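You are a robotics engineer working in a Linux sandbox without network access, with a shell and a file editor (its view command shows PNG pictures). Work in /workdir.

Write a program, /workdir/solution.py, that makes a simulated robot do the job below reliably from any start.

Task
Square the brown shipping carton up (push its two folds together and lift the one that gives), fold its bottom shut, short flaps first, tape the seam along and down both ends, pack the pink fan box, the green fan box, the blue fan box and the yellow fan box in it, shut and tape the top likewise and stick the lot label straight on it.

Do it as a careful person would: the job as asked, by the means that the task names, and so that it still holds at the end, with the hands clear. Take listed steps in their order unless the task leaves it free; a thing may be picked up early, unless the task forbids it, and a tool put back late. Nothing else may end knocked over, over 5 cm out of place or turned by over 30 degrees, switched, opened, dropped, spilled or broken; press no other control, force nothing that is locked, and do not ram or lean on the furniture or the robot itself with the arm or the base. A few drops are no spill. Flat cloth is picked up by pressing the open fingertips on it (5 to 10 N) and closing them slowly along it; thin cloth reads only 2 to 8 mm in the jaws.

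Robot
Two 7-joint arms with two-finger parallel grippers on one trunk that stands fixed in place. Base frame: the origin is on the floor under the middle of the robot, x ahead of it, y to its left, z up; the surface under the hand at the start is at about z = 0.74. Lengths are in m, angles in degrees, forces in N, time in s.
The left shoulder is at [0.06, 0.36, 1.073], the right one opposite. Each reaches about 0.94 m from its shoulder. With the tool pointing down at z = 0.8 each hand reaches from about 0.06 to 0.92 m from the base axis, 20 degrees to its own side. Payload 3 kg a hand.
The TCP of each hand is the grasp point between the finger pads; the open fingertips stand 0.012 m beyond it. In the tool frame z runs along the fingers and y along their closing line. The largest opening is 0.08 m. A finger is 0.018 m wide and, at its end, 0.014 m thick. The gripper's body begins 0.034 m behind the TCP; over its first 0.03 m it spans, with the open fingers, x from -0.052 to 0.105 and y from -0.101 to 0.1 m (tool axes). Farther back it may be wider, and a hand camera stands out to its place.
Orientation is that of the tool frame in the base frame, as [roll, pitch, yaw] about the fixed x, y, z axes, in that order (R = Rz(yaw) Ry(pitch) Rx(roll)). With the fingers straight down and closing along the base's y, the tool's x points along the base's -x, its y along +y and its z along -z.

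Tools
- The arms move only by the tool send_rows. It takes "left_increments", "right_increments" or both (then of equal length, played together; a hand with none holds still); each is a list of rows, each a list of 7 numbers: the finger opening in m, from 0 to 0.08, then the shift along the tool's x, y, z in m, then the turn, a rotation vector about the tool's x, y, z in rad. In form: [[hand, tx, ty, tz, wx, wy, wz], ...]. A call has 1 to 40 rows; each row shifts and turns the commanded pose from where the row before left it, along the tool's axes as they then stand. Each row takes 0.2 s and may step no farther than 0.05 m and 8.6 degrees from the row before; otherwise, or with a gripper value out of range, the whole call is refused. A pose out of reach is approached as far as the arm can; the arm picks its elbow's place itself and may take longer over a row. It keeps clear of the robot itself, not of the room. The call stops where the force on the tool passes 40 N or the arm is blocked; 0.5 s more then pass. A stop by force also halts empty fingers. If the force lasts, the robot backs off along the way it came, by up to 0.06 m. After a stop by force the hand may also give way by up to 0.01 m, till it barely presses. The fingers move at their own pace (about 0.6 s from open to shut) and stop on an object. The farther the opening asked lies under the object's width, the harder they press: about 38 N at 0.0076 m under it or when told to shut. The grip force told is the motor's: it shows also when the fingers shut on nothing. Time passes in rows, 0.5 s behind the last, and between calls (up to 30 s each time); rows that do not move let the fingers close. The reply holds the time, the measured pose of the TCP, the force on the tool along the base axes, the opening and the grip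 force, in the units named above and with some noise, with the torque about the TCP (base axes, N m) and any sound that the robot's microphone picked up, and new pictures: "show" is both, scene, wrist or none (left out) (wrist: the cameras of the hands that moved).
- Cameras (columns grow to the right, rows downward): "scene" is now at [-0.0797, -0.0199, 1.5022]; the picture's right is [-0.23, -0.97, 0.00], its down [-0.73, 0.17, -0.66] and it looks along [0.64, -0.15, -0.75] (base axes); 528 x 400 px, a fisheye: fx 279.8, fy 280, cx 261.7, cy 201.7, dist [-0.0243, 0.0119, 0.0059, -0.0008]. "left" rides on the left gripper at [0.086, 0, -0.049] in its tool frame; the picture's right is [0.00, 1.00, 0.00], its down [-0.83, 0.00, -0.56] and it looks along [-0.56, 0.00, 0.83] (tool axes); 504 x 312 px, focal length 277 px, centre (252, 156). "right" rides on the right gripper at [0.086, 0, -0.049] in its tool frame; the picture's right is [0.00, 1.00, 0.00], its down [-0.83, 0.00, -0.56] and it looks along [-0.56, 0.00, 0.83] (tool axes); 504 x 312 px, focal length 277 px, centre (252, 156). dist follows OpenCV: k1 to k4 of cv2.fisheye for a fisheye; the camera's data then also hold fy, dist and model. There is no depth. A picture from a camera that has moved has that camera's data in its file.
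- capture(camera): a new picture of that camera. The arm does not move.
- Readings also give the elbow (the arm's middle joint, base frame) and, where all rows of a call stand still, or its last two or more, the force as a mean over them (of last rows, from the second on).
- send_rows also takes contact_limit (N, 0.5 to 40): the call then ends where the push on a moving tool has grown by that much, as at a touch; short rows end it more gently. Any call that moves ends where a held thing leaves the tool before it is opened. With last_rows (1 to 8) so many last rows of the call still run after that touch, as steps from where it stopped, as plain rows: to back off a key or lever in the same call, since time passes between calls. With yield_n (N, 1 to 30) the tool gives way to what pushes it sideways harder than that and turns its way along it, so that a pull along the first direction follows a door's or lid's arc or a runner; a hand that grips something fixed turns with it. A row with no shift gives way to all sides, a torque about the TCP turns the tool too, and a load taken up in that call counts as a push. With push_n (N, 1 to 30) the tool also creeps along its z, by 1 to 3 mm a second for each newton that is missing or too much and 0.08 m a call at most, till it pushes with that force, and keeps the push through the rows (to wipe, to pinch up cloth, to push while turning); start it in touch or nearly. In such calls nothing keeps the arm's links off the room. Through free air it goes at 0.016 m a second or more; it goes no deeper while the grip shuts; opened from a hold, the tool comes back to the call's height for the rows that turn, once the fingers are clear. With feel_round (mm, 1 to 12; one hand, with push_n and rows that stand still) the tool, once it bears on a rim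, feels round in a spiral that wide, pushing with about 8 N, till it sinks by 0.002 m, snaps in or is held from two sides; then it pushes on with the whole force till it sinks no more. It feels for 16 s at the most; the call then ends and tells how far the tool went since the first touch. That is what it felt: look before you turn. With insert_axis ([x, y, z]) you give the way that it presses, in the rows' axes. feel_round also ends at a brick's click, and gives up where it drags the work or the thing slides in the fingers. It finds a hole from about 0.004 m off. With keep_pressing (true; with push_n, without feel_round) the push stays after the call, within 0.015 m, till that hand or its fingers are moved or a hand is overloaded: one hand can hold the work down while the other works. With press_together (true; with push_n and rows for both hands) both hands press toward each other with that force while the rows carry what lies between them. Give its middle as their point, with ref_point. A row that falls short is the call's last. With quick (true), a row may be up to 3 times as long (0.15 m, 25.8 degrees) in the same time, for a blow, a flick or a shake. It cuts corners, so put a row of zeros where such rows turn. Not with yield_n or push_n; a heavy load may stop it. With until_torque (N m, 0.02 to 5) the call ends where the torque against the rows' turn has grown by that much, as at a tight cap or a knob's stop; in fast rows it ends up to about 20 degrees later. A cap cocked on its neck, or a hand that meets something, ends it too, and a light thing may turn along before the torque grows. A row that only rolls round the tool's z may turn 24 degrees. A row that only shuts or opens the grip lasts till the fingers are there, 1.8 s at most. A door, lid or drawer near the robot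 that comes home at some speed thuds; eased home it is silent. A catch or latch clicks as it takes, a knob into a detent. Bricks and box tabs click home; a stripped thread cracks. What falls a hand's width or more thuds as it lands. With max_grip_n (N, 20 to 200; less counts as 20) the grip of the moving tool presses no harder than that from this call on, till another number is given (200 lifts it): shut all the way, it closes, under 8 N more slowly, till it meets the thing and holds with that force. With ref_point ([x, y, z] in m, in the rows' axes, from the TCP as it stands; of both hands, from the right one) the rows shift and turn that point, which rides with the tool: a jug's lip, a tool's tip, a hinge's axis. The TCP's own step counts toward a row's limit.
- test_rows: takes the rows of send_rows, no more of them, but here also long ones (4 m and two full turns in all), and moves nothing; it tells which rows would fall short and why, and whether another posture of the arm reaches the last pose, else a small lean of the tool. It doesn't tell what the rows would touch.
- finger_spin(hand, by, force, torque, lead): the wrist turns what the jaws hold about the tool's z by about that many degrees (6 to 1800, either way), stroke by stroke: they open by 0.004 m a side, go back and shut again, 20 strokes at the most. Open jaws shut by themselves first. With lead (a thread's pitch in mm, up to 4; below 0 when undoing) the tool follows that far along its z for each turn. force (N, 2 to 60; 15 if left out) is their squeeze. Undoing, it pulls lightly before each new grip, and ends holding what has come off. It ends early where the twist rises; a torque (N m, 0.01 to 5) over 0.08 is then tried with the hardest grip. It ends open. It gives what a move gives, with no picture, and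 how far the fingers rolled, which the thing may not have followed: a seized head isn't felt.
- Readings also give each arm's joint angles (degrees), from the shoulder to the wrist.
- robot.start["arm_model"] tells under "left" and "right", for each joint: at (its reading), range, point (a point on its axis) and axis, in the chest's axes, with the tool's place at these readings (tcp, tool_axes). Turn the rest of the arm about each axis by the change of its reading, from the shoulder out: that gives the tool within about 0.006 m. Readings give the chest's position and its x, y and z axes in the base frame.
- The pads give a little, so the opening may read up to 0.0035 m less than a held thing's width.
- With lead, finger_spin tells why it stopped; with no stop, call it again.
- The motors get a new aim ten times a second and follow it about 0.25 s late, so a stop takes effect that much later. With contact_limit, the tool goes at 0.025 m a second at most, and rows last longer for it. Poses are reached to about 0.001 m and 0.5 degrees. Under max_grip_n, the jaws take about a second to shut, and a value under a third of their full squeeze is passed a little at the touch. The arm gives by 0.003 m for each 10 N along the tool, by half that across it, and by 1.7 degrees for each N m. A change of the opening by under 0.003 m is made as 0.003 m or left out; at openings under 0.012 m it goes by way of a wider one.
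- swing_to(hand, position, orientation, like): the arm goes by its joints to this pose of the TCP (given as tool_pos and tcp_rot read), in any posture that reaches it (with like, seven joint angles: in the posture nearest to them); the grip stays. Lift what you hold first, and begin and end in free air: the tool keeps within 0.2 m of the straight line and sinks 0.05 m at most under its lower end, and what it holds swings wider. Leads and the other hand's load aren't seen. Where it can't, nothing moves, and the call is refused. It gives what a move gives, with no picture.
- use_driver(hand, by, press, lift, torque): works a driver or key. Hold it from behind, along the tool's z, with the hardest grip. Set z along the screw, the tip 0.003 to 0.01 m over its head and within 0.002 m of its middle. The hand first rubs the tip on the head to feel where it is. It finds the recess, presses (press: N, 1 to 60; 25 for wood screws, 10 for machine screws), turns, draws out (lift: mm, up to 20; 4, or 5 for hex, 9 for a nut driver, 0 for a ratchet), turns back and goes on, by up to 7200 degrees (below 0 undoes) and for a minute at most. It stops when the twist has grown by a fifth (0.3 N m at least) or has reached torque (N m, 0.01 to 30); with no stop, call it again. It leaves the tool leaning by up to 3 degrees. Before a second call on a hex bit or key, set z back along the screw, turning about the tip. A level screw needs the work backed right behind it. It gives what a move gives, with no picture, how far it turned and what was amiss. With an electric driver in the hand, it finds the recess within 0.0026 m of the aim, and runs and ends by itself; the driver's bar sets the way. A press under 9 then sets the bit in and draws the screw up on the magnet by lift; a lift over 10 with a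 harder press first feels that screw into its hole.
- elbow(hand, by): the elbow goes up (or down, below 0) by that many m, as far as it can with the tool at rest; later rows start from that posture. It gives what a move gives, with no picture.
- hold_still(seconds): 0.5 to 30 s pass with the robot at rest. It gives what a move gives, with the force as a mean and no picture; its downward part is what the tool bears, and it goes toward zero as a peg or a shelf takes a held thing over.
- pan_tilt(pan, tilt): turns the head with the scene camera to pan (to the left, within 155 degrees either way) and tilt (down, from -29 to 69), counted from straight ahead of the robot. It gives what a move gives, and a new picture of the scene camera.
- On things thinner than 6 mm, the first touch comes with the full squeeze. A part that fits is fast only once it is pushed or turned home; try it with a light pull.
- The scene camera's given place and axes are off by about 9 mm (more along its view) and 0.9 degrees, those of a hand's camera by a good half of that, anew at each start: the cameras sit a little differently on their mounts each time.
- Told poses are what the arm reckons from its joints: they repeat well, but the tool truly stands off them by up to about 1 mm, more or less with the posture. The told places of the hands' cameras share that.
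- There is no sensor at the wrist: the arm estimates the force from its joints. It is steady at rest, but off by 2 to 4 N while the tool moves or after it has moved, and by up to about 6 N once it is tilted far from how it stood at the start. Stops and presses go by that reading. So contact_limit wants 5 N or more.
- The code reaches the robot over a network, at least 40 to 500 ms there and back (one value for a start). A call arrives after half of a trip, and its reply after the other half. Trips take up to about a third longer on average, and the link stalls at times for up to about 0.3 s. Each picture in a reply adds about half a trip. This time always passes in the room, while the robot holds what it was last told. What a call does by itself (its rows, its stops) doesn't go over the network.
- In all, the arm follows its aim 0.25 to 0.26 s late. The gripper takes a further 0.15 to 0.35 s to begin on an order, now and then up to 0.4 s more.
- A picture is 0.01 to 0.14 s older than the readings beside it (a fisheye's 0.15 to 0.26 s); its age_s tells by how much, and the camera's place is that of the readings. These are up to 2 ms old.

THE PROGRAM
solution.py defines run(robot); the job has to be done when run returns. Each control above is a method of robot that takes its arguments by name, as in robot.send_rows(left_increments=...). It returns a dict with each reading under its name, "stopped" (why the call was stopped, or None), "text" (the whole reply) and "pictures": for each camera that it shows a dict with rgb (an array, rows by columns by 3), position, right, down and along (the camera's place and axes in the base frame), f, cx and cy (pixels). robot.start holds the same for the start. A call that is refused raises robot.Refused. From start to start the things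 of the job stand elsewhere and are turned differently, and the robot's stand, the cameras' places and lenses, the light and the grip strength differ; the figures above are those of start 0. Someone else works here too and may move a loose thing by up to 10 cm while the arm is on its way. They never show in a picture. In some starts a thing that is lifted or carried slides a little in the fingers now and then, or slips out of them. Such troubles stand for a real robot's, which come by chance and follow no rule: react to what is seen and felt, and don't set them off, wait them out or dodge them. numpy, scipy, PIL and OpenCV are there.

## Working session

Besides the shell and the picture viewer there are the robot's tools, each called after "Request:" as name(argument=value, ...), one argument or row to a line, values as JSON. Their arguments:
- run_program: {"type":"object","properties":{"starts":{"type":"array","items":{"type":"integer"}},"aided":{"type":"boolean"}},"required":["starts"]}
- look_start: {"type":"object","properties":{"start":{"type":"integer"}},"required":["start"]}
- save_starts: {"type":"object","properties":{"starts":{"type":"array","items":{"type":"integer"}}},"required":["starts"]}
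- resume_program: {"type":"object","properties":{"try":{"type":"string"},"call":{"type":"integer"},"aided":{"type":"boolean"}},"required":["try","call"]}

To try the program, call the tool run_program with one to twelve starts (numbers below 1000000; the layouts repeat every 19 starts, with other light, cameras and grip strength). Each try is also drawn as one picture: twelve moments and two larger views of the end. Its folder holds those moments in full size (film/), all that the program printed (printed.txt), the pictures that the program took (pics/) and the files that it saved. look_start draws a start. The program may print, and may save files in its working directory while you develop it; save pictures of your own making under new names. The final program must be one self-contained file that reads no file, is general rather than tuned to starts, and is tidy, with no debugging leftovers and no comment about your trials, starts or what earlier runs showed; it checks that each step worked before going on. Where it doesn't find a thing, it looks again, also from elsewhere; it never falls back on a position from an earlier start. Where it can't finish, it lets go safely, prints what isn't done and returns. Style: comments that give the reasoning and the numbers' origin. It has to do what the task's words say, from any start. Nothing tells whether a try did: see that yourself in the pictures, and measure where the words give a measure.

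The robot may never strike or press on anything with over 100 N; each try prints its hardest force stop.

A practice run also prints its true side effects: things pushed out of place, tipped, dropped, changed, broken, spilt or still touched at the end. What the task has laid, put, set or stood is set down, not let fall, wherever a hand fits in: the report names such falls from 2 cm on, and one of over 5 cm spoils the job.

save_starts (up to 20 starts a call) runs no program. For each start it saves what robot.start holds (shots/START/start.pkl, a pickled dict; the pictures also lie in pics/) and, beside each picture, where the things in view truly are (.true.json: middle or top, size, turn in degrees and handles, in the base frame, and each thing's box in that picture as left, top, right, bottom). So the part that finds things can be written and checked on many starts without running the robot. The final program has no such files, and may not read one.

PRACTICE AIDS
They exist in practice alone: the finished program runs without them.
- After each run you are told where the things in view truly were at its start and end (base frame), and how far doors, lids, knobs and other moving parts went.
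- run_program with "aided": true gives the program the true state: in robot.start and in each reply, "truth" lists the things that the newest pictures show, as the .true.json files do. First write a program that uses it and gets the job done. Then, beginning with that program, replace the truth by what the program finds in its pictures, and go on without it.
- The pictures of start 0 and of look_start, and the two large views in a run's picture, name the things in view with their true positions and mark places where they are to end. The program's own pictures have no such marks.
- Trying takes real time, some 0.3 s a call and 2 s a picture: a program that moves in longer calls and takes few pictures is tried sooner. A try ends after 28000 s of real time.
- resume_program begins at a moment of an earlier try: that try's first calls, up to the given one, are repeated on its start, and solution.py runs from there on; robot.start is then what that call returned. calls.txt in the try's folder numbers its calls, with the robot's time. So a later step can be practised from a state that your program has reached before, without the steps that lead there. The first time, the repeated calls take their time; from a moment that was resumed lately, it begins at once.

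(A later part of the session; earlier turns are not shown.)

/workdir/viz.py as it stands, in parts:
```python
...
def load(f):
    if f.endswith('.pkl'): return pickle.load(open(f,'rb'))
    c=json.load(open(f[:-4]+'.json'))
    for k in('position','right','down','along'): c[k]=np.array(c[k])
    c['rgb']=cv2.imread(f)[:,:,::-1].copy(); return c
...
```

```bash
cd /workdir; ls; cat lib0.py; cat e1.py; cat viz.py; cat tile.py; cat last.sh
```

```text
e1.py
last.sh
lib0.py
mont.py
pics
runs
shots
solution.py
start0
tile.py
v
viz.py
import numpy as np, cv2, math
from scipy.spatial.transform import Rotation as Rot, Slerp
np.set_printoptions(precision=4, suppress=True, linewidth=200)
def unit(v):
    v=np.asarray(v,float); return v/np.linalg.norm(v)
def frame(z,y=None,x=None):
    z=unit(z)
    if y is not None:
        y=np.asarray(y,float); y=unit(y-z*(y@z)); x=np.cross(y,z)
    else:
        x=np.asarray(x,float); x=unit(x-z*(x@z)); y=np.cross(z,x)
    return np.column_stack([x,y,z])
def rot(axis,deg): return Rot.from_rotvec(unit(axis)*math.radians(deg)).as_matrix()
DOWN=frame([0,0,-1],[0,1,0])
CAMP=np.array([0.086,0,-0.049]); CAMR=np.array([[0,1,0],[-0.8275,0,-0.5615],[-0.5615,0,0.8275]]).T
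def cam_pose(eye,target,up=(0,0,1)):
    a=unit(np.asarray(target,float)-eye); d=-np.asarray(up,float); d=unit(d-a*(d@a)); r=np.cross(d,a)
    R=np.column_stack([r,d,a])@CAMR.T
    R=Rot.from_matrix(R).as_matrix()
    return np.asarray(eye,float)-R@CAMP,R
class Bot:
    def __init__(s,robot):
        s.r=robot; s.last=dict(robot.start); s.cmd={}; s.open={}
        for h in('left','right'):
            s.cmd[h]=s.pose(h); s.open[h]=min(0.08,s.last[h+'_opening'])
    def pose(s,h):
        return np.array(s.last[h+'_tool_pos']),Rot.from_euler('xyz',s.last[h+'_tcp_rot'],degrees=True).as_matrix()
    def call(s,name,**k):
        r=getattr(s.r,name)(**k); s.last.update(r); return r
    def move(s,left=None,right=None,step=0.04,ang=7.5,**kw):
        """each: list of waypoints (p,R,opening); both lists of same length are played together"""
        W={h:w for h,w in(('left',left),('right',right)) if w is not None}
        for h in W:
            if isinstance(W[h],tuple): W[h]=[W[h]]
        n=max(len(w) for w in W.values())
        cur={h:s.cmd[h] for h in W}; rows={h:[] for h in W}; op=dict(s.open)
        for i in range(n):
            seg={}; m=1
            for h,w in W.items():
                p,R,o=(list(w[min(i,len(w)-1)])+[None,None])[:3]
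                p=cur[h][0] if p is None else np.asarray(p,float); R=cur[h][1] if R is None else R
                if o is not None: op[h]=o
                rv=Rot.from_matrix(cur[h][1].T@R).as_rotvec()
                seg[h]=(p,R,rv)
                m=max(m,math.ceil(np.linalg.norm(p-cur[h][0])/step-1e-6),math.ceil(np.degrees(np.linalg.norm(rv))/ang-1e-6))
            for h,(p,R,rv) in seg.items():
                p0,R0=cur[h]
                for k in range(m):
                    Rk=R0@Rot.from_rotvec(rv*k/m).as_matrix()
                    rows[h].append([float(op[h])]+[float(v) for v in Rk.T@(p-p0)/m]+[float(v) for v in rv/m])
                cur[h]=(p,R)
        N=len(next(iter(rows.values())))
        for a in range(0,N,40):
            r=s.call('send_rows',**{h+'_increments':rows[h][a:a+40] for h in W},**kw)
            short=[k+': '+str(v) for k,v in r.items() if 'reach' in k or 'short' in k]
            if r['stopped'] or short:
                print('STOP',r['stopped'],short)
                for h in W: s.cmd[h]=s.pose(h); s.open[h]=op[h]
                return r
        for h in W: s.cmd[h]=cur[h]; s.open[h]=op[h]
        return r
    def swing(s,h,p,R,**k):
        r=s.call('swing_to',hand=h,position=[float(v) for v in p],orientation=[float(v) for v in Rot.from_matrix(R).as_euler('xyz',degrees=True)],**k)
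        s.cmd[h]=s.pose(h); return r
    def snap(s,c,name=None):
        r=s.call('capture',camera=c)
        if name: cv2.imwrite(name+'.png',r['pictures'][c]['rgb'][:,:,::-1])
        return r
    def show(s,tag=''):
        L=s.last
        print(tag,'t',L['clock'],*[f"| {h[0]} {L[h+'_tool_pos']} {L[h+'_tcp_rot']} F{L[h+'_contact_force']} o{L[h+'_opening']} g{L[h+'_finger_force']}" for h in('left','right')])
def truth(r):
    t=r.get('truth')
    if isinstance(t,dict): t=t.get('things',t)
    return {x['name']:x for x in (t or [])}

import pickle
def keep(b,h,name):
    r=b.snap(h)
    pickle.dump((r['pictures'][h]),open(name+'.pkl','wb'))
    cv2.imwrite(name+'.png',r['pictures'][h]['rgb'][:,:,::-1]); return r
def angles(r):
    T=truth(r)
    s=' '.join(f"{n.replace('brown shipping carton ','').replace(' flap','').replace(' ','_')}={t['now']}" for n,t in T.items() if 'now' in t)
    c=T.get('brown shipping carton')
    return s+(f" C{c['centre']} yaw{c['yaw']} tilt{c['tilt']}" if c else '')
Z=np.array([0,0,1.]);X=np.array([1.,0,0]);Y=np.array([0,1.,0])
def run(robot):
    b=Bot(robot)
    RL=frame([0,0,-1],x=[0,1,0]); RR=frame([0,0,-1],x=[0,-1,0])
    x=0.53; yl=0.035; yr=yl-0.41
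    c=np.array([-0.009,0,0.012])
    pl=np.array([x,yl-0.001,0.7415]); pr=np.array([x,yr-0.0005,0.7415])
    L=lambda d:(pl-RL@c+d,RL,0.04); Rr=lambda d:(pr-RR@c+d,RR,0.04)
    b.move(left=L([0,0.01,0.12]),right=Rr([0,-0.01,0.12]))
    b.move(left=L([0,0.008,0.01]),right=Rr([0,-0.008,0.01]),step=0.02)
    b.move(left=L([0,0.008,0]),right=Rr([0,-0.008,0]),step=0.005)
    s=0.009
    b.move(left=L(-Y*s),right=Rr(Y*s),step=0.002); b.show('push')
    c2=np.array([-0.009,0,0.0])
    for a,s,tl,ll in ((4,.009,0,0),(10,.009,0,0),(15,.006,0,0),(25,.004,0,0),(40,.003,0,0),(50,.002,10,8),(60,0.002,20,17),(72,0.002,30,24)):
        t=np.radians(a)
        sh=0.170*(1-np.cos(t))
        p=pr+np.array([0,s,0.006+0.170*np.sin(t)])
        R=rot(X,-tl)@RR; R2=rot(X,-ll)@RL
        q=pl+np.array([0,-sh-s,0.018*np.sin(np.radians(ll))])
        b.move(left=(q-R2@c,R2),right=(p-R@c2,R),step=0.004); b.show(a)
        if a>=60: print(angles(b.snap('scene')))
    p=p-Z*0.008
    b.move(right=(p-R@c2,R),step=0.004); b.show('down')
    q=q-R2@c
    b.move(left=[(q+Y*0.03+Z*0.005,R2),(q+Y*0.08+Z*0.1,R2),(q+Y*0.3+Z*0.25,DOWN)],step=0.02); b.show('away'); r=keep(b,'scene',f'sa'); print(angles(r))
    T=truth(r); a0=T['brown shipping carton left wall']['now']
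    p0,R=b.pose('right'); o=np.array([0,T['brown shipping carton']['centre'][1]-0.12,0.7435])
    def at(a,pre): 
        v=rot(X,-(a-a0))@(p0-o); u=unit(v*[0,1,1]); return o+v-u*pre
    for a in (80,90,100,110,120,130,140,150):
        b.move(right=(at(a,0.005),R),step=0.005); b.show(a)
        if a>=140 or a==100: print(angles(b.snap('scene')))
    b.move(right=[(at(a,-0.003),R) for a in (140,130,120,110,100,90)]+[(at(80,-0.04),R)],step=0.006); print(angles(b.snap('scene')))
    b.move(right=([0.5,-0.45,1.05],DOWN)); print(angles(keep(b,'scene','a')))
import numpy as np, cv2, pickle, json
def load(f):
    if f.endswith('.pkl'): return pickle.load(open(f,'rb'))
    c=json.load(open(f[:-4]+'.json'))
    for k in('position','right','down','along'): c[k]=np.array(c[k])
    c['rgb']=cv2.imread(f)[:,:,::-1].copy(); return c
def project(c,P):
    d=np.asarray(P,float)-c['position']; x=d@c['right']; y=d@c['down']; z=d@c['along']
    if c.get('model')=='fisheye':
        r=np.hypot(x,y); th=np.arctan2(r,z); k=c['dist']; t=th*(1+k[0]*th**2+k[1]*th**4+k[2]*th**6+k[3]*th**8); s=t/np.maximum(r,1e-9)
        return np.stack([c['cx']+c['f']*x*s,c['cy']+c['fy']*y*s],-1)
    z=np.maximum(z,1e-6)
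    return np.stack([c['cx']+c['f']*x/z,c['cy']+c['f']*y/z],-1)
def ortho(c,o,ex,ey,xr,yr,res,grid=0.01):
    """picture of plane o+x*ex+y*ey; x to the right, y up"""
    xs=np.arange(xr[0],xr[1],res); ys=np.arange(yr[1],yr[0],-res)
    P=np.asarray(o)+xs[None,:,None]*np.asarray(ex)+ys[:,None,None]*np.asarray(ey)
    uv=project(c,P).astype(np.float32)
    im=cv2.remap(c['rgb'],uv[...,0],uv[...,1],cv2.INTER_CUBIC)[:,:,::-1].copy()
    if grid:
        ov=im.copy()
        for k in range(int(np.ceil(xr[0]/grid)),int(xr[1]/grid)+1):
            u=int(round((k*grid-xr[0])/res)); cv2.line(ov,(u,0),(u,im.shape[0]),(0,255,255) if k%5==0 else (200,200,200),1)
            if k%5==0 or grid/res>35: cv2.putText(im,f'{k*grid*1000:.0f}',(u+2,12),0,0.4,(0,255,255),1);cv2.putText(ov,f'{k*grid*1000:.0f}',(u+2,12),0,0.4,(0,255,255),1)
        for k in range(int(np.ceil(yr[0]/grid)),int(yr[1]/grid)+1):
            v=int(round((yr[1]-k*grid)/res)); cv2.line(ov,(0,v),(im.shape[1],v),(0,255,255) if k%5==0 else (200,200,200),1)
            if k%5==0 or grid/res>35: cv2.putText(im,f'{k*grid*1000:.0f}',(2,v-2),0,0.4,(0,255,255),1);cv2.putText(ov,f'{k*grid*1000:.0f}',(2,v-2),0,0.4,(0,255,255),1)
        im=cv2.addWeighted(im,0.7,ov,0.3,0)
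    return im
import sys,cv2,numpy as np
out=sys.argv[1]; cols=int(sys.argv[2]); sc=float(sys.argv[3]); fs=sys.argv[4:]
ims=[]
for f in fs:
    flip=f.endswith('@')
    f=f.rstrip('@')
    im=cv2.imread(f)
    if flip: im=im[::-1,::-1].copy()
    im=cv2.resize(im,None,fx=sc,fy=sc,interpolation=cv2.INTER_CUBIC if sc>1 else cv2.INTER_AREA)
    cv2.putText(im,f.split('/')[-1][:-4],(3,14),0,0.5,(0,255,255),1)
    ims.append(im)
H=max(i.shape[0] for i in ims);W=max(i.shape[1] for i in ims)
rows=-(-len(ims)//cols)
M=np.zeros((rows*H,cols*W,3),np.uint8)
for k,i in enumerate(ims): M[k//cols*H:k//cols*H+i.shape[0],k%cols*W:k%cols*W+i.shape[1]]=i
cv2.imwrite(out,M)
#!/bin/bash
ls -d /workdir/runs/* | tail -1
```

```bash
cd /workdir; ls runs; ls runs/013_start4; cat runs/013_start4/calls.txt | cut -c1-200; cat shots/4/pics/*scene*.true.json | head -150
```

```text
002_start1
003_start1
004_start4
005_start4
006_start4
007_start4
008_start4
009_start4
010_start4
011_start4
012_start4
013_start4
a.pkl
a.png
calls.txt
film
film.png
pics
printed.txt
sa.pkl
sa.png
solution.py
1 3.3 s send_rows
2 5.4 s send_rows
3 6.7 s send_rows
4 9.4 s send_rows
5 10.8 s send_rows
6 12.7 s send_rows
7 14.4 s send_rows
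8 16.8 s send_rows
9 19.6 s send_rows
10 21.7 s send_rows
11 23.8 s send_rows
12 24.1 s capture
13 26.8 s send_rows
14 27.3 s capture
15 28.8 s send_rows
16 34.0 s send_rows
17 34.5 s capture
18 36.1 s send_rows
19 38.3 s send_rows
20 40.5 s send_rows
21 40.9 s capture
22 43.1 s send_rows
23 45.2 s send_rows
24 47.4 s send_rows
25 49.6 s send_rows
26 50.0 s capture
27 52.3 s send_rows
28 52.6 s capture
29 61.8 s send_rows
30 63.0 s send_rows
31 63.4 s capture
32 67.2 s send_rows
33 67.5 s capture
{"time_s": 0.0, "things": [{"name": "brown shipping carton", "centre": [0.545, -0.085, 0.742], "size": [0.24, 0.101, 0.004], "yaw": -90.0, "tilt": 0, "foot_top_z": [0.74, 0.743]}, {"name": "pink fan box", "centre": [0.51, 0.115, 0.759], "size": [0.13, 0.045, 0.038], "yaw": 0.0, "tilt": 0, "foot_top_z": [0.74, 0.778], "box": [225, 186, 243, 224]}, {"name": "brown shipping carton inside", "top": [0.5, -0.085, 0.828], "size": [0.228, 0.158], "yaw": -90.0}, {"name": "green fan box", "centre": [0.643, 0.307, 0.759], "size": [0.13, 0.045, 0.038], "yaw": 76.0, "tilt": 0, "foot_top_z": [0.74, 0.778], "box": [169, 163, 206, 187]}, {"name": "blue fan box", "centre": [0.512, 0.334, 0.759], "size": [0.13, 0.045, 0.038], "yaw": 163.0, "tilt": 0, "foot_top_z": [0.74, 0.778], "box": [158, 184, 189, 220]}, {"name": "yellow fan box", "centre": [0.744, 0.33, 0.759], "size": [0.13, 0.045, 0.038], "yaw": -110.0, "tilt": 0, "foot_top_z": [0.74, 0.778], "box": [171, 145, 205, 168]}, {"name": "lot label", "centre": [0.695, 0.13, 0.815], "size": [0.076, 0.114, 0.0], "yaw": -90.0, "tilt": 0, "foot_top_z": [0.814, 0.816], "box": [223, 145, 246, 167]}, {"name": "brown shipping carton left wall", "centre": [0.545, -0.05, 0.749], "moves": "turns", "axis": [-1.0, 0.0, 0.0], "pivot": [0.545, -0.135, 0.75], "now":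 2.0, "shut_open": [90.0, 0.0], "box": [258, 190, 307, 211]}, {"name": "brown shipping carton left bottom flap", "centre": [0.455, -0.05, 0.749], "handles": [[0.42, -0.077, 0.75]], "moves": "turns", "axis": [0.0, -1.0, 0.03], "pivot": [0.498, -0.05, 0.749], "now": 0.0, "shut_open": [90.0, 0.0], "box": [258, 210, 309, 233]}, {"name": "brown shipping carton front bottom flap", "centre": [0.451, -0.085, 0.742], "handles": [[0.416, -0.046, 0.742]], "moves": "turns", "axis": [0.0, 1.0, 0.0], "pivot": [0.494, -0.085, 0.742], "now": 0.0, "shut_open": [90.0, 0.0], "box": [258, 213, 329, 237]}, {"name": "brown shipping carton left top flap", "centre": [0.635, -0.05, 0.749], "handles": [[0.67, -0.05, 0.749]], "moves": "turns", "axis": [0.0, 1.0, -0.03], "pivot": [0.592, -0.05, 0.749], "now": 0.0, "shut_open": [90.0, 0.0], "box": [260, 173, 305, 190]}, {"name": "brown shipping carton back wall", "centre": [0.545, -0.255, 0.752], "moves": "turns", "axis": [-1.0, 0.0, 0.0], "pivot": [0.545, -0.375, 0.75], "now": 178.0, "shut_open": [90.0, 0.0], "box": [306, 190, 373, 215]}, {"name": "brown shipping carton front top flap", "centre": [0.639, -0.085, 0.742], "handles": [[0.674, -0.085, 0.742]], "moves": "turns", "axis": [0.0, -1.0, 0.0], "pivot": [0.596, -0.085, 0.742], "now": 0.0, "shut_open": [90.0, 0.0]}, {"name": "brown shipping carton back bottom flap", "centre": [0.451, -0.255, 0.752], "handles": [[0.417, -0.294, 0.752]], "moves": "turns", "axis": [0.0, -1.0, 0.0], "pivot": [0.494, -0.255, 0.752], "now": 0.0, "shut_open": [90.0, 0.0], "box": [308, 212, 378, 237]}, {"name": "brown shipping carton back top flap", "centre": [0.639, -0.255, 0.752], "handles": [[0.674, -0.255, 0.752]], "moves": "turns", "axis": [0.0, 1.0, 0.0], "pivot": [0.596, -0.255, 0.752], "now": 0.0, "shut_open":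 [90.0, 0.0], "box": [306, 173, 368, 193]}, {"name": "label feeder", "centre": [0.721, 0.13, 0.777], "size": [0.12, 0.118, 0.075], "yaw": -90.0, "tilt": 0, "foot_top_z": [0.74, 0.815], "box": [218, 141, 253, 174]}]}
```

View /workdir/runs/013_start4/film.png

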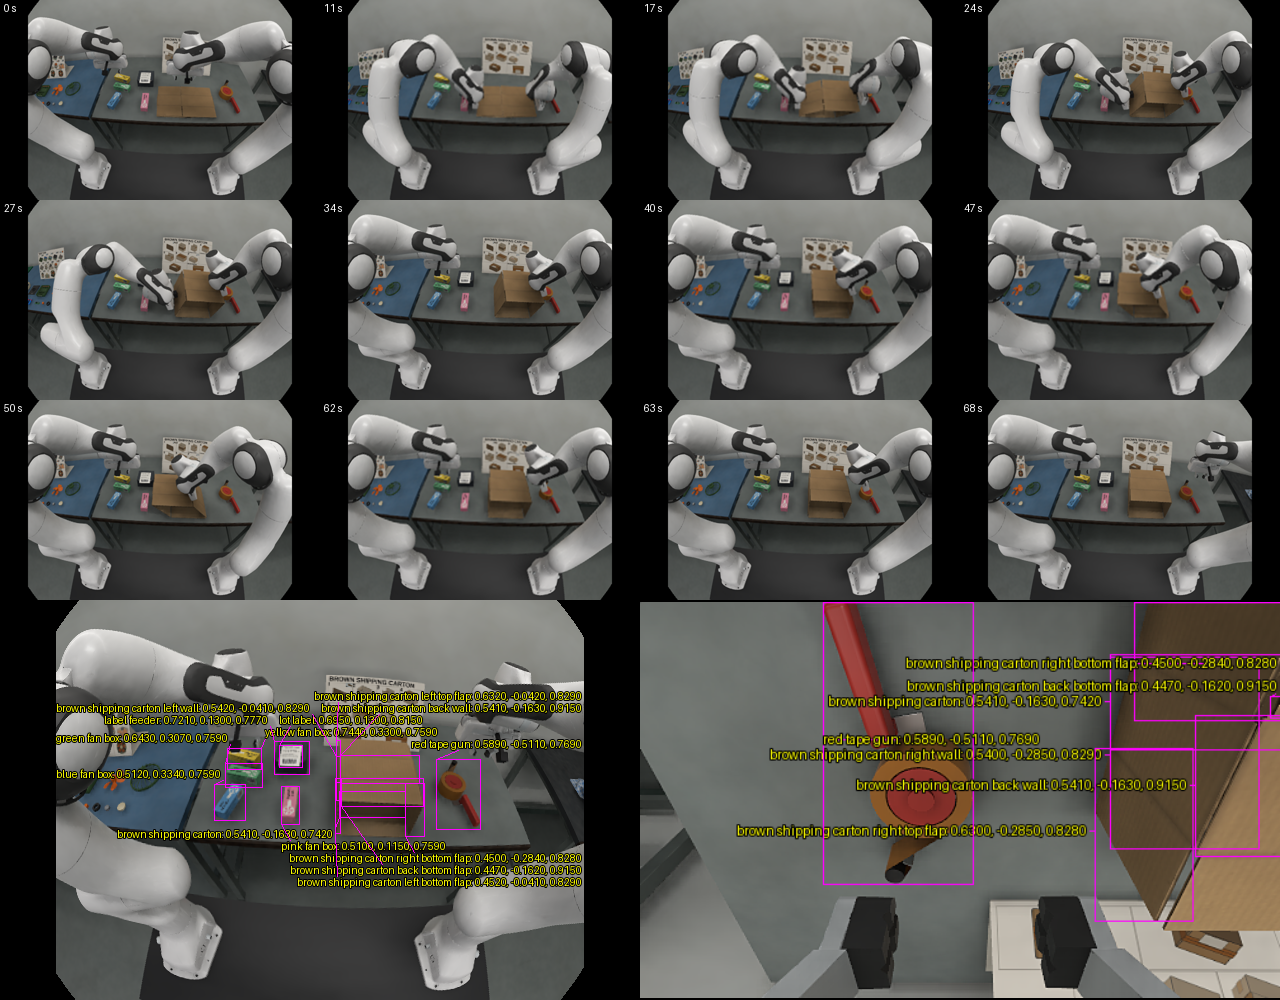

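```bash
cd /workdir; ls v; python3 -c "
import json
for s in range(19):
    import glob
    T={}
    for f in glob.glob(f'shots/{s}/pics/*.true.json'):
        for t in json.load(open(f))['things']: T[t['name']]=t
    print(s,[ (n.split()[0][:3]+n.split()[-1][:3],t['centre'][:2],t.get('yaw')) for n,t in T.items() if 'carton ' not in n and 'centre' in t])
"
```

```text
a.png
m0.png
m1.png
m2.png
m3.png
0 [('pinbox', [0.613, -0.118], -167.0), ('grebox', [0.51, -0.023], 9.0), ('blubox', [0.646, 0.09], 178.0), ('yelbox', [0.855, 0.087], -49.0), ('lotlab', [0.762, -0.162], -75.0), ('labfee', [0.787, -0.156], -75.0)]
1 [('brocar', [0.462, -0.144], -88.0), ('pinbox', [0.398, 0.064], 102.0), ('grebox', [0.539, 0.058], -1.0), ('blubox', [0.525, 0.198], 21.0), ('yelbox', [0.72, 0.128], -143.0), ('lotlab', [0.678, -0.048], -76.0), ('labfee', [0.703, -0.042], -76.0), ('lealea', [0.894, -0.254], -88.0)]
2 [('pinbox', [0.568, -0.053], 172.0), ('grebox', [0.562, 0.035], -10.0), ('blubox', [0.626, 0.207], -40.0), ('yelbox', [0.84, 0.187], -49.0), ('lotlab', [0.775, 0.003], -65.0), ('labfee', [0.799, 0.013], -65.0), ('lealea', [0.987, -0.401], -90.0)]
3 [('pinbox', [0.436, 0.089], 3.0), ('grebox', [0.597, 0.103], -99.0), ('blubox', [0.509, 0.209], 102.0), ('yelbox', [0.648, 0.31], 150.0), ('lotlab', [0.684, 0.078], -84.0), ('labfee', [0.71, 0.081], -84.0), ('lealea', [0.892, -0.296], -87.0)]
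4 [('brocar', [0.545, -0.085], -90.0), ('pinbox', [0.51, 0.115], 0.0), ('grebox', [0.643, 0.307], 76.0), ('blubox', [0.512, 0.334], 163.0), ('yelbox', [0.744, 0.33], -110.0), ('lotlab', [0.695, 0.13], -90.0), ('labfee', [0.721, 0.13], -90.0)]
5 [('brocar', [0.683, -0.138], -107.0), ('pinbox', [0.56, 0.051], -16.0), ('grebox', [0.669, 0.159], 3.0), ('blubox', [0.654, 0.298], -6.0), ('yelbox', [0.814, 0.331], -134.0), ('lotlab', [0.814, 0.098], -79.0), ('labfee', [0.839, 0.103], -79.0)]
6 [('brocar', [0.674, -0.175], -61.0), ('pinbox', [0.647, 0.042], 21.0), ('grebox', [0.615, 0.167], 146.0), ('blubox', [0.621, 0.345], 123.0), ('yelbox', [0.858, 0.215], -4.0), ('lotlab', [0.799, 0.079], -115.0), ('labfee', [0.823, 0.068], -115.0)]
7 [('brocar', [0.562, -0.307], -83.0), ('pinbox', [0.53, -0.119], 0.0), ('grebox', [0.544, 0.019], -157.0), ('blubox', [0.561, 0.169], -159.0), ('yelbox', [0.765, 0.082], -47.0), ('lotlab', [0.745, -0.101], -64.0), ('labfee', [0.768, -0.089], -64.0)]
8 [('brocar', [0.637, -0.301], -75.0), ('pinbox', [0.654, -0.112], -179.0), ('grebox', [0.506, -0.037], -13.0), ('blubox', [0.622, 0.087], -164.0), ('yelbox', [0.821, 0.072], -160.0), ('lotlab', [0.786, -0.105], -74.0), ('redgun', [0.686, -0.677], -3.0)]
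9 [('brocar', [0.595, -0.135], -90.0), ('pinbox', [0.56, 0.065], 0.0), ('grebox', [0.56, 0.143], 2.0), ('blubox', [0.563, 0.295], -121.0), ('yelbox', [0.692, 0.221], 57.0), ('lotlab', [0.745, 0.08], -90.0), ('labfee', [0.771, 0.08], -90.0)]
10 [('brocar', [0.604, -0.265], -100.0), ('pinbox', [0.534, -0.033], 8.0), ('grebox', [0.661, 0.0], -80.0), ('blubox', [0.557, 0.18], 121.0), ('yelbox', [0.754, 0.171], -128.0), ('lotlab', [0.773, -0.068], -107.0), ('labfee', [0.798, -0.076], -107.0)]
11 [('brocar', [0.556, -0.142], -72.0), ('pinbox', [0.527, 0.043], 14.0), ('grebox', [0.532, 0.174], -177.0), ('blubox', [0.536, 0.272], -157.0), ('yelbox', [0.693, 0.316], -75.0), ('lotlab', [0.727, 0.063], -76.0), ('redgun', [0.599, -0.503], 24.0)]
12 [('pinbox', [0.439, 0.101], 125.0), ('grebox', [0.473, -0.032], -13.0), ('blubox', [0.6, 0.217], -1.0), ('yelbox', [0.758, 0.126], -173.0), ('lotlab', [0.706, -0.045], -118.0), ('labfee', [0.729, -0.057], -118.0)]
13 [('brocar', [0.595, -0.17], -85.0), ('pinbox', [0.484, 0.046], 6.0), ('grebox', [0.468, 0.144], -6.0), ('blubox', [0.523, 0.286], -111.0), ('yelbox', [0.699, 0.214], 10.0), ('lotlab', [0.683, 0.089], -79.0), ('lealea', [0.898, -0.366], -98.0)]
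14 [('pinbox', [0.593, 0.056], 149.0), ('grebox', [0.796, 0.265], -15.0), ('blubox', [0.485, 0.261], -62.0), ('yelbox', [0.62, 0.31], 162.0), ('lotlab', [0.745, 0.08], -90.0), ('labfee', [0.771, 0.08], -90.0), ('lealea', [0.989, -0.25], -90.0)]
15 [('brocar', [0.591, -0.253], -81.0), ('pinbox', [0.693, -0.043], -171.0), ('grebox', [0.694, 0.048], 1.0), ('blubox', [0.597, 0.21], 145.0), ('yelbox', [0.845, 0.184], 107.0), ('lotlab', [0.833, -0.04], -94.0)]
16 [('pinbox', [0.431, 0.01], -11.0), ('grebox', [0.467, 0.1], 6.0), ('blubox', [0.566, 0.188], -166.0), ('yelbox', [0.808, 0.132], -78.0), ('lotlab', [0.616, 0.031], -78.0), ('labfee', [0.642, 0.037], -78.0), ('redgun', [0.5, -0.541], 9.0)]
17 [('brocar', [0.63, -0.227], -88.0), ('pinbox', [0.515, -0.002], 30.0), ('grebox', [0.585, 0.135], -2.0), ('blubox', [0.63, 0.252], 162.0), ('yelbox', [0.833, 0.141], -14.0), ('lotlab', [0.761, -0.011], -116.0), ('labfee', [0.785, -0.022], -116.0)]
18 [('brocar', [0.631, -0.178], -60.0), ('pinbox', [0.566, 0.045], -25.0), ('grebox', [0.572, 0.186], 179.0), ('blubox', [0.604, 0.329], 153.0), ('yelbox', [0.815, 0.27], -42.0), ('lotlab', [0.81, 0.062], -72.0), ('redgun', [0.693, -0.548], 19.0)]
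```

```bash
cd /workdir; python3 -c "
import pickle,pprint
s=pickle.load(open('shots/4/start.pkl','rb'))
pprint.pprint(s['arm_model'],width=200,compact=True)
print(s['text'][:3000])
"; python3 -c "
import pickle
for k in range(19):
    s=pickle.load(open(f'/workdir/shots/{k}/start.pkl','rb'))
    print(k,s['chest position'],s['chest axes'][0],s['left_tool_pos'],s['right_tool_pos'],s['left_joint angles'],s['head pan, tilt'])
"
```

```text
{'left': {'at': [3.76, -5.24, 3.03, 136.03, 0.37, 49.23, 6.56],
          'axis': [[0.0, 0.0, -1.0], [0.0656, 0.9978, 0.0], [0.0911, -0.006, -0.9958], [0.118, 0.993, 0.0048], [-0.7521, 0.0862, 0.6534], [0.1138, 0.9935, -0.0001], [0.0004, 0.0, 1.0]],
          'point': [[0.06, 0.36, 0.0], [0.06, 0.36, 0.0], [0.0312, 0.3619, 0.3147], [0.1128, 0.3522, 0.3222], [0.4551, 0.3124, 0.1338], [0.4551, 0.3124, 0.1338], [0.5425, 0.3024, 0.0267]],
          'range': [[-164.0, 164.0], [-99.0, 99.0], [-164.0, 164.0], [6.0, 174.0], [-164.0, 164.0], [-33.0, 179.0], [-209.0, 119.0]],
          'slides': [False, False, False, False, False, False, False],
          'tcp': [0.5424, 0.3024, -0.0733],
          'tool_axes': [[-1.0, -0.0005, 0.0004], [-0.0005, 1.0, 0.0], [-0.0004, 0.0, -1.0]]},
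 'right': {'at': [23.68, 1.33, 4.43, 131.01, -0.14, 47.67, 28.14],
           'axis': [[0.0, 0.0, 1.0], [-0.4016, 0.9158, 0.0], [0.0213, 0.0093, 0.9997], [-0.4712, 0.882, 0.0018], [0.6515, 0.3494, -0.6735], [-0.4726, 0.8813, 0.0], [0.0, 0.0, -1.0]],
           'point': [[0.06, -0.36, 0.0], [0.06, -0.36, 0.0], [0.0667, -0.3571, 0.3159], [0.1395, -0.3182, 0.314], [0.4387, -0.158, 0.1164], [0.4387, -0.158, 0.1164], [0.5162, -0.1164, 0.0094]],
           'range': [[-164.0, 164.0], [-99.0, 99.0], [-164.0, 164.0], [6.0, 174.0], [-164.0, 164.0], [-33.0, 179.0], [-209.0, 119.0]],
           'slides': [False, False, False, False, False, False, False],
           'tcp': [0.5162, -0.1164, -0.0906],
           'tool_axes': [[-1.0, -0.001, 0.0], [-0.001, 1.0, 0.0], [0.0, 0.0, -1.0]]}}
clock: 0.0
left_tool_pos: [0.5425, 0.3026, 0.9997]
left_tcp_rot: [-180.0, 0.0, -179.9]
left_contact_force: [0.0, 0.0, 0.0]
left_wrist_torque: [0.0, 0.0, 0.0]
left_opening: 0.0801
left_finger_force: 0.1
left_joint angles: [3.8, -5.2, 3.0, 136.0, 0.4, 49.2, 6.6]
left_elbow: [0.1131, 0.3519, 1.395]
right_tool_pos: [0.5164, -0.1161, 0.9824]
right_tcp_rot: [180.0, 0.0, -179.9]
right_contact_force: [0.0, 0.0, 0.0]
right_wrist_torque: [0.0, 0.0, 0.0]
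right_opening: 0.0801
right_finger_force: 0.0
right_joint angles: [23.7, 1.3, 4.4, 131.0, -0.1, 47.7, 28.1]
right_elbow: [0.1401, -0.3181, 1.3871]
chest position: [-0.0, 0.0, 1.0729]
chest axes: [[1.0, 0.0004, 0.0], [-0.0004, 1.0, 0.0], [0.0, 0.0, 1.0]]
head pan, tilt: [2.6, 51.6]
0 [-0.0, -0.0001, 1.0731] [1.0, 0.0004, 0.0] [0.6442, 0.1188, 0.993] [0.499, -0.3812, 1.0592] [18.0, 18.8, 4.9, 105.2, -1.9, 56.1, 23.7] [-13.3, 48.7]
1 [-0.0, -0.0, 1.073] [1.0, 0.0004, 0.0] [0.5519, 0.2151, 1.0538] [0.6307, -0.2298, 1.0547] [11.4, -4.8, 4.9, 126.9, 0.5, 57.9, 16.1] [0.7, 37.5]
2 [0.0, 0.0002, 1.073] [1.0, 0.0004, 0.0] [0.5824, 0.2371, 1.0013] [0.602, -0.2603, 1.0239] [8.5, 2.8, 4.8, 125.9, -0.3, 51.3, 13.5] [-24.0, 27.0]
3 [-0.0, 0.0, 1.073] [1.0, 0.0004, 0.0] [0.5919, 0.3648, 1.006] [0.5536, -0.2113, 1.0158] [-0.6, 1.6, 0.1, 126.7, -0.2, 51.7, -0.5] [26.7, 64.3]
4 [-0.0, 0.0, 1.0729] [1.0, 0.0004, 0.0] [0.5425, 0.3026, 0.9997] [0.5164, -0.1161, 0.9824] [3.8, -5.2, 3.0, 136.0, 0.4, 49.2, 6.6] [2.6, 51.6]
5 [0.0001, 0.0, 1.0732] [1.0, 0.0, 0.0] [0.5234, 0.3359, 1.04] [0.5658, -0.1218, 0.978] [1.3, -12.2, 1.6, 137.1, 0.4, 55.1, 2.7] [10.9, 36.3]
6 [-0.0001, -0.0001, 1.0731] [1.0, 0.0, 0.0] [0.5869, 0.2834, 1.0669] [0.4978, -0.2136, 0.996] [5.6, -2.3, 2.6, 121.9, 0.1, 60.4, 8.2] [5.5, 39.8]
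7 [-0.0001, -0.0002, 1.0732] [1.0, 0.0004, 0.0] [0.5382, 0.1152, 1.0576] [0.5866, -0.3249, 1.0713] [21.3, -0.9, 5.9, 121.7, 0.1, 59.2, 27.1] [-4.3, 50.4]
8 [0.0002, -0.0001, 1.073] [1.0, 0.0004, 0.0] [0.5007, 0.1314, 0.9847] [0.5535, -0.4045, 1.0707] [21.1, -2.1, 6.4, 134.9, 0.3, 47.2, 27.2] [-26.7, 54.5]
9 [0.0, -0.0, 1.0732] [1.0, 0.0, 0.0] [0.5552, 0.249, 0.9857] [0.5816, -0.1924, 1.0086] [8.2, -0.5, 4.5, 132.7, 0.1, 47.8, 12.6] [0.4, 52.6]
10 [-0.0, 0.0, 1.073] [1.0, 0.0004, 0.0] [0.5977, 0.1237, 0.9902] [0.5155, -0.3272, 0.9922] [18.9, 11.7, 5.0, 115.9, -1.3, 52.4, 24.6] [1.0, 38.1]
11 [0.0, -0.0002, 1.073] [1.0, 0.0004, 0.0] [0.5017, 0.2279, 1.0711] [0.5781, -0.2006, 1.0144] [8.5, -14.8, 7.7, 134.8, 2.3, 59.9, 14.9] [-16.7, 65.3]
12 [0.0001, -0.0002, 1.073] [1.0, 0.0, 0.0] [0.5177, 0.194, 0.9913] [0.4624, -0.2782, 0.9961] [15.0, -4.3, 4.9, 136.3, 0.5, 48.0, 19.6] [2.8, 44.4]
13 [-0.0, -0.0, 1.073] [1.0, 0.0004, 0.0] [0.4688, 0.2654, 0.9829] [0.6518, -0.2016, 1.0006] [5.9, -14.8, 7.2, 149.1, 2.6, 45.6, 11.1] [3.4, 38.8]
14 [-0.0001, 0.0, 1.073] [1.0, 0.0, 0.0] [0.5522, 0.3702, 1.0673] [0.6713, -0.1732, 1.0142] [-1.0, -9.1, -0.2, 129.5, 0.0, 59.5, -1.2] [14.8, 32.6]
15 [0.0001, -0.0001, 1.073] [1.0, 0.0, 0.0] [0.5056, 0.1304, 1.0195] [0.5571, -0.2918, 1.0544] [21.1, -4.4, 6.1, 131.8, 0.6, 52.6, 26.8] [14.0, 37.0]
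16 [-0.0001, 0.0001, 1.0729] [1.0, 0.0, 0.0] [0.5229, 0.2649, 0.98] [0.522, -0.2606, 1.0094] [6.4, -5.6, 5.2, 139.7, 0.7, 45.8, 11.1] [13.9, 48.0]
17 [-0.0002, -0.0001, 1.0729] [1.0, 0.0004, 0.0] [0.4688, 0.2206, 1.0047] [0.5652, -0.233, 1.0579] [10.9, -15.0, 7.9, 145.5, 2.7, 49.3, 16.8] [-16.3, 51.0]
18 [-0.0001, -0.0001, 1.0731] [1.0, 0.0004, 0.0] [0.4834, 0.2352, 1.0217] [0.6447, -0.2395, 0.9949] [8.4, -14.8, 7.9, 142.6, 2.6, 52.1, 14.5] [0.5, 47.2]
```

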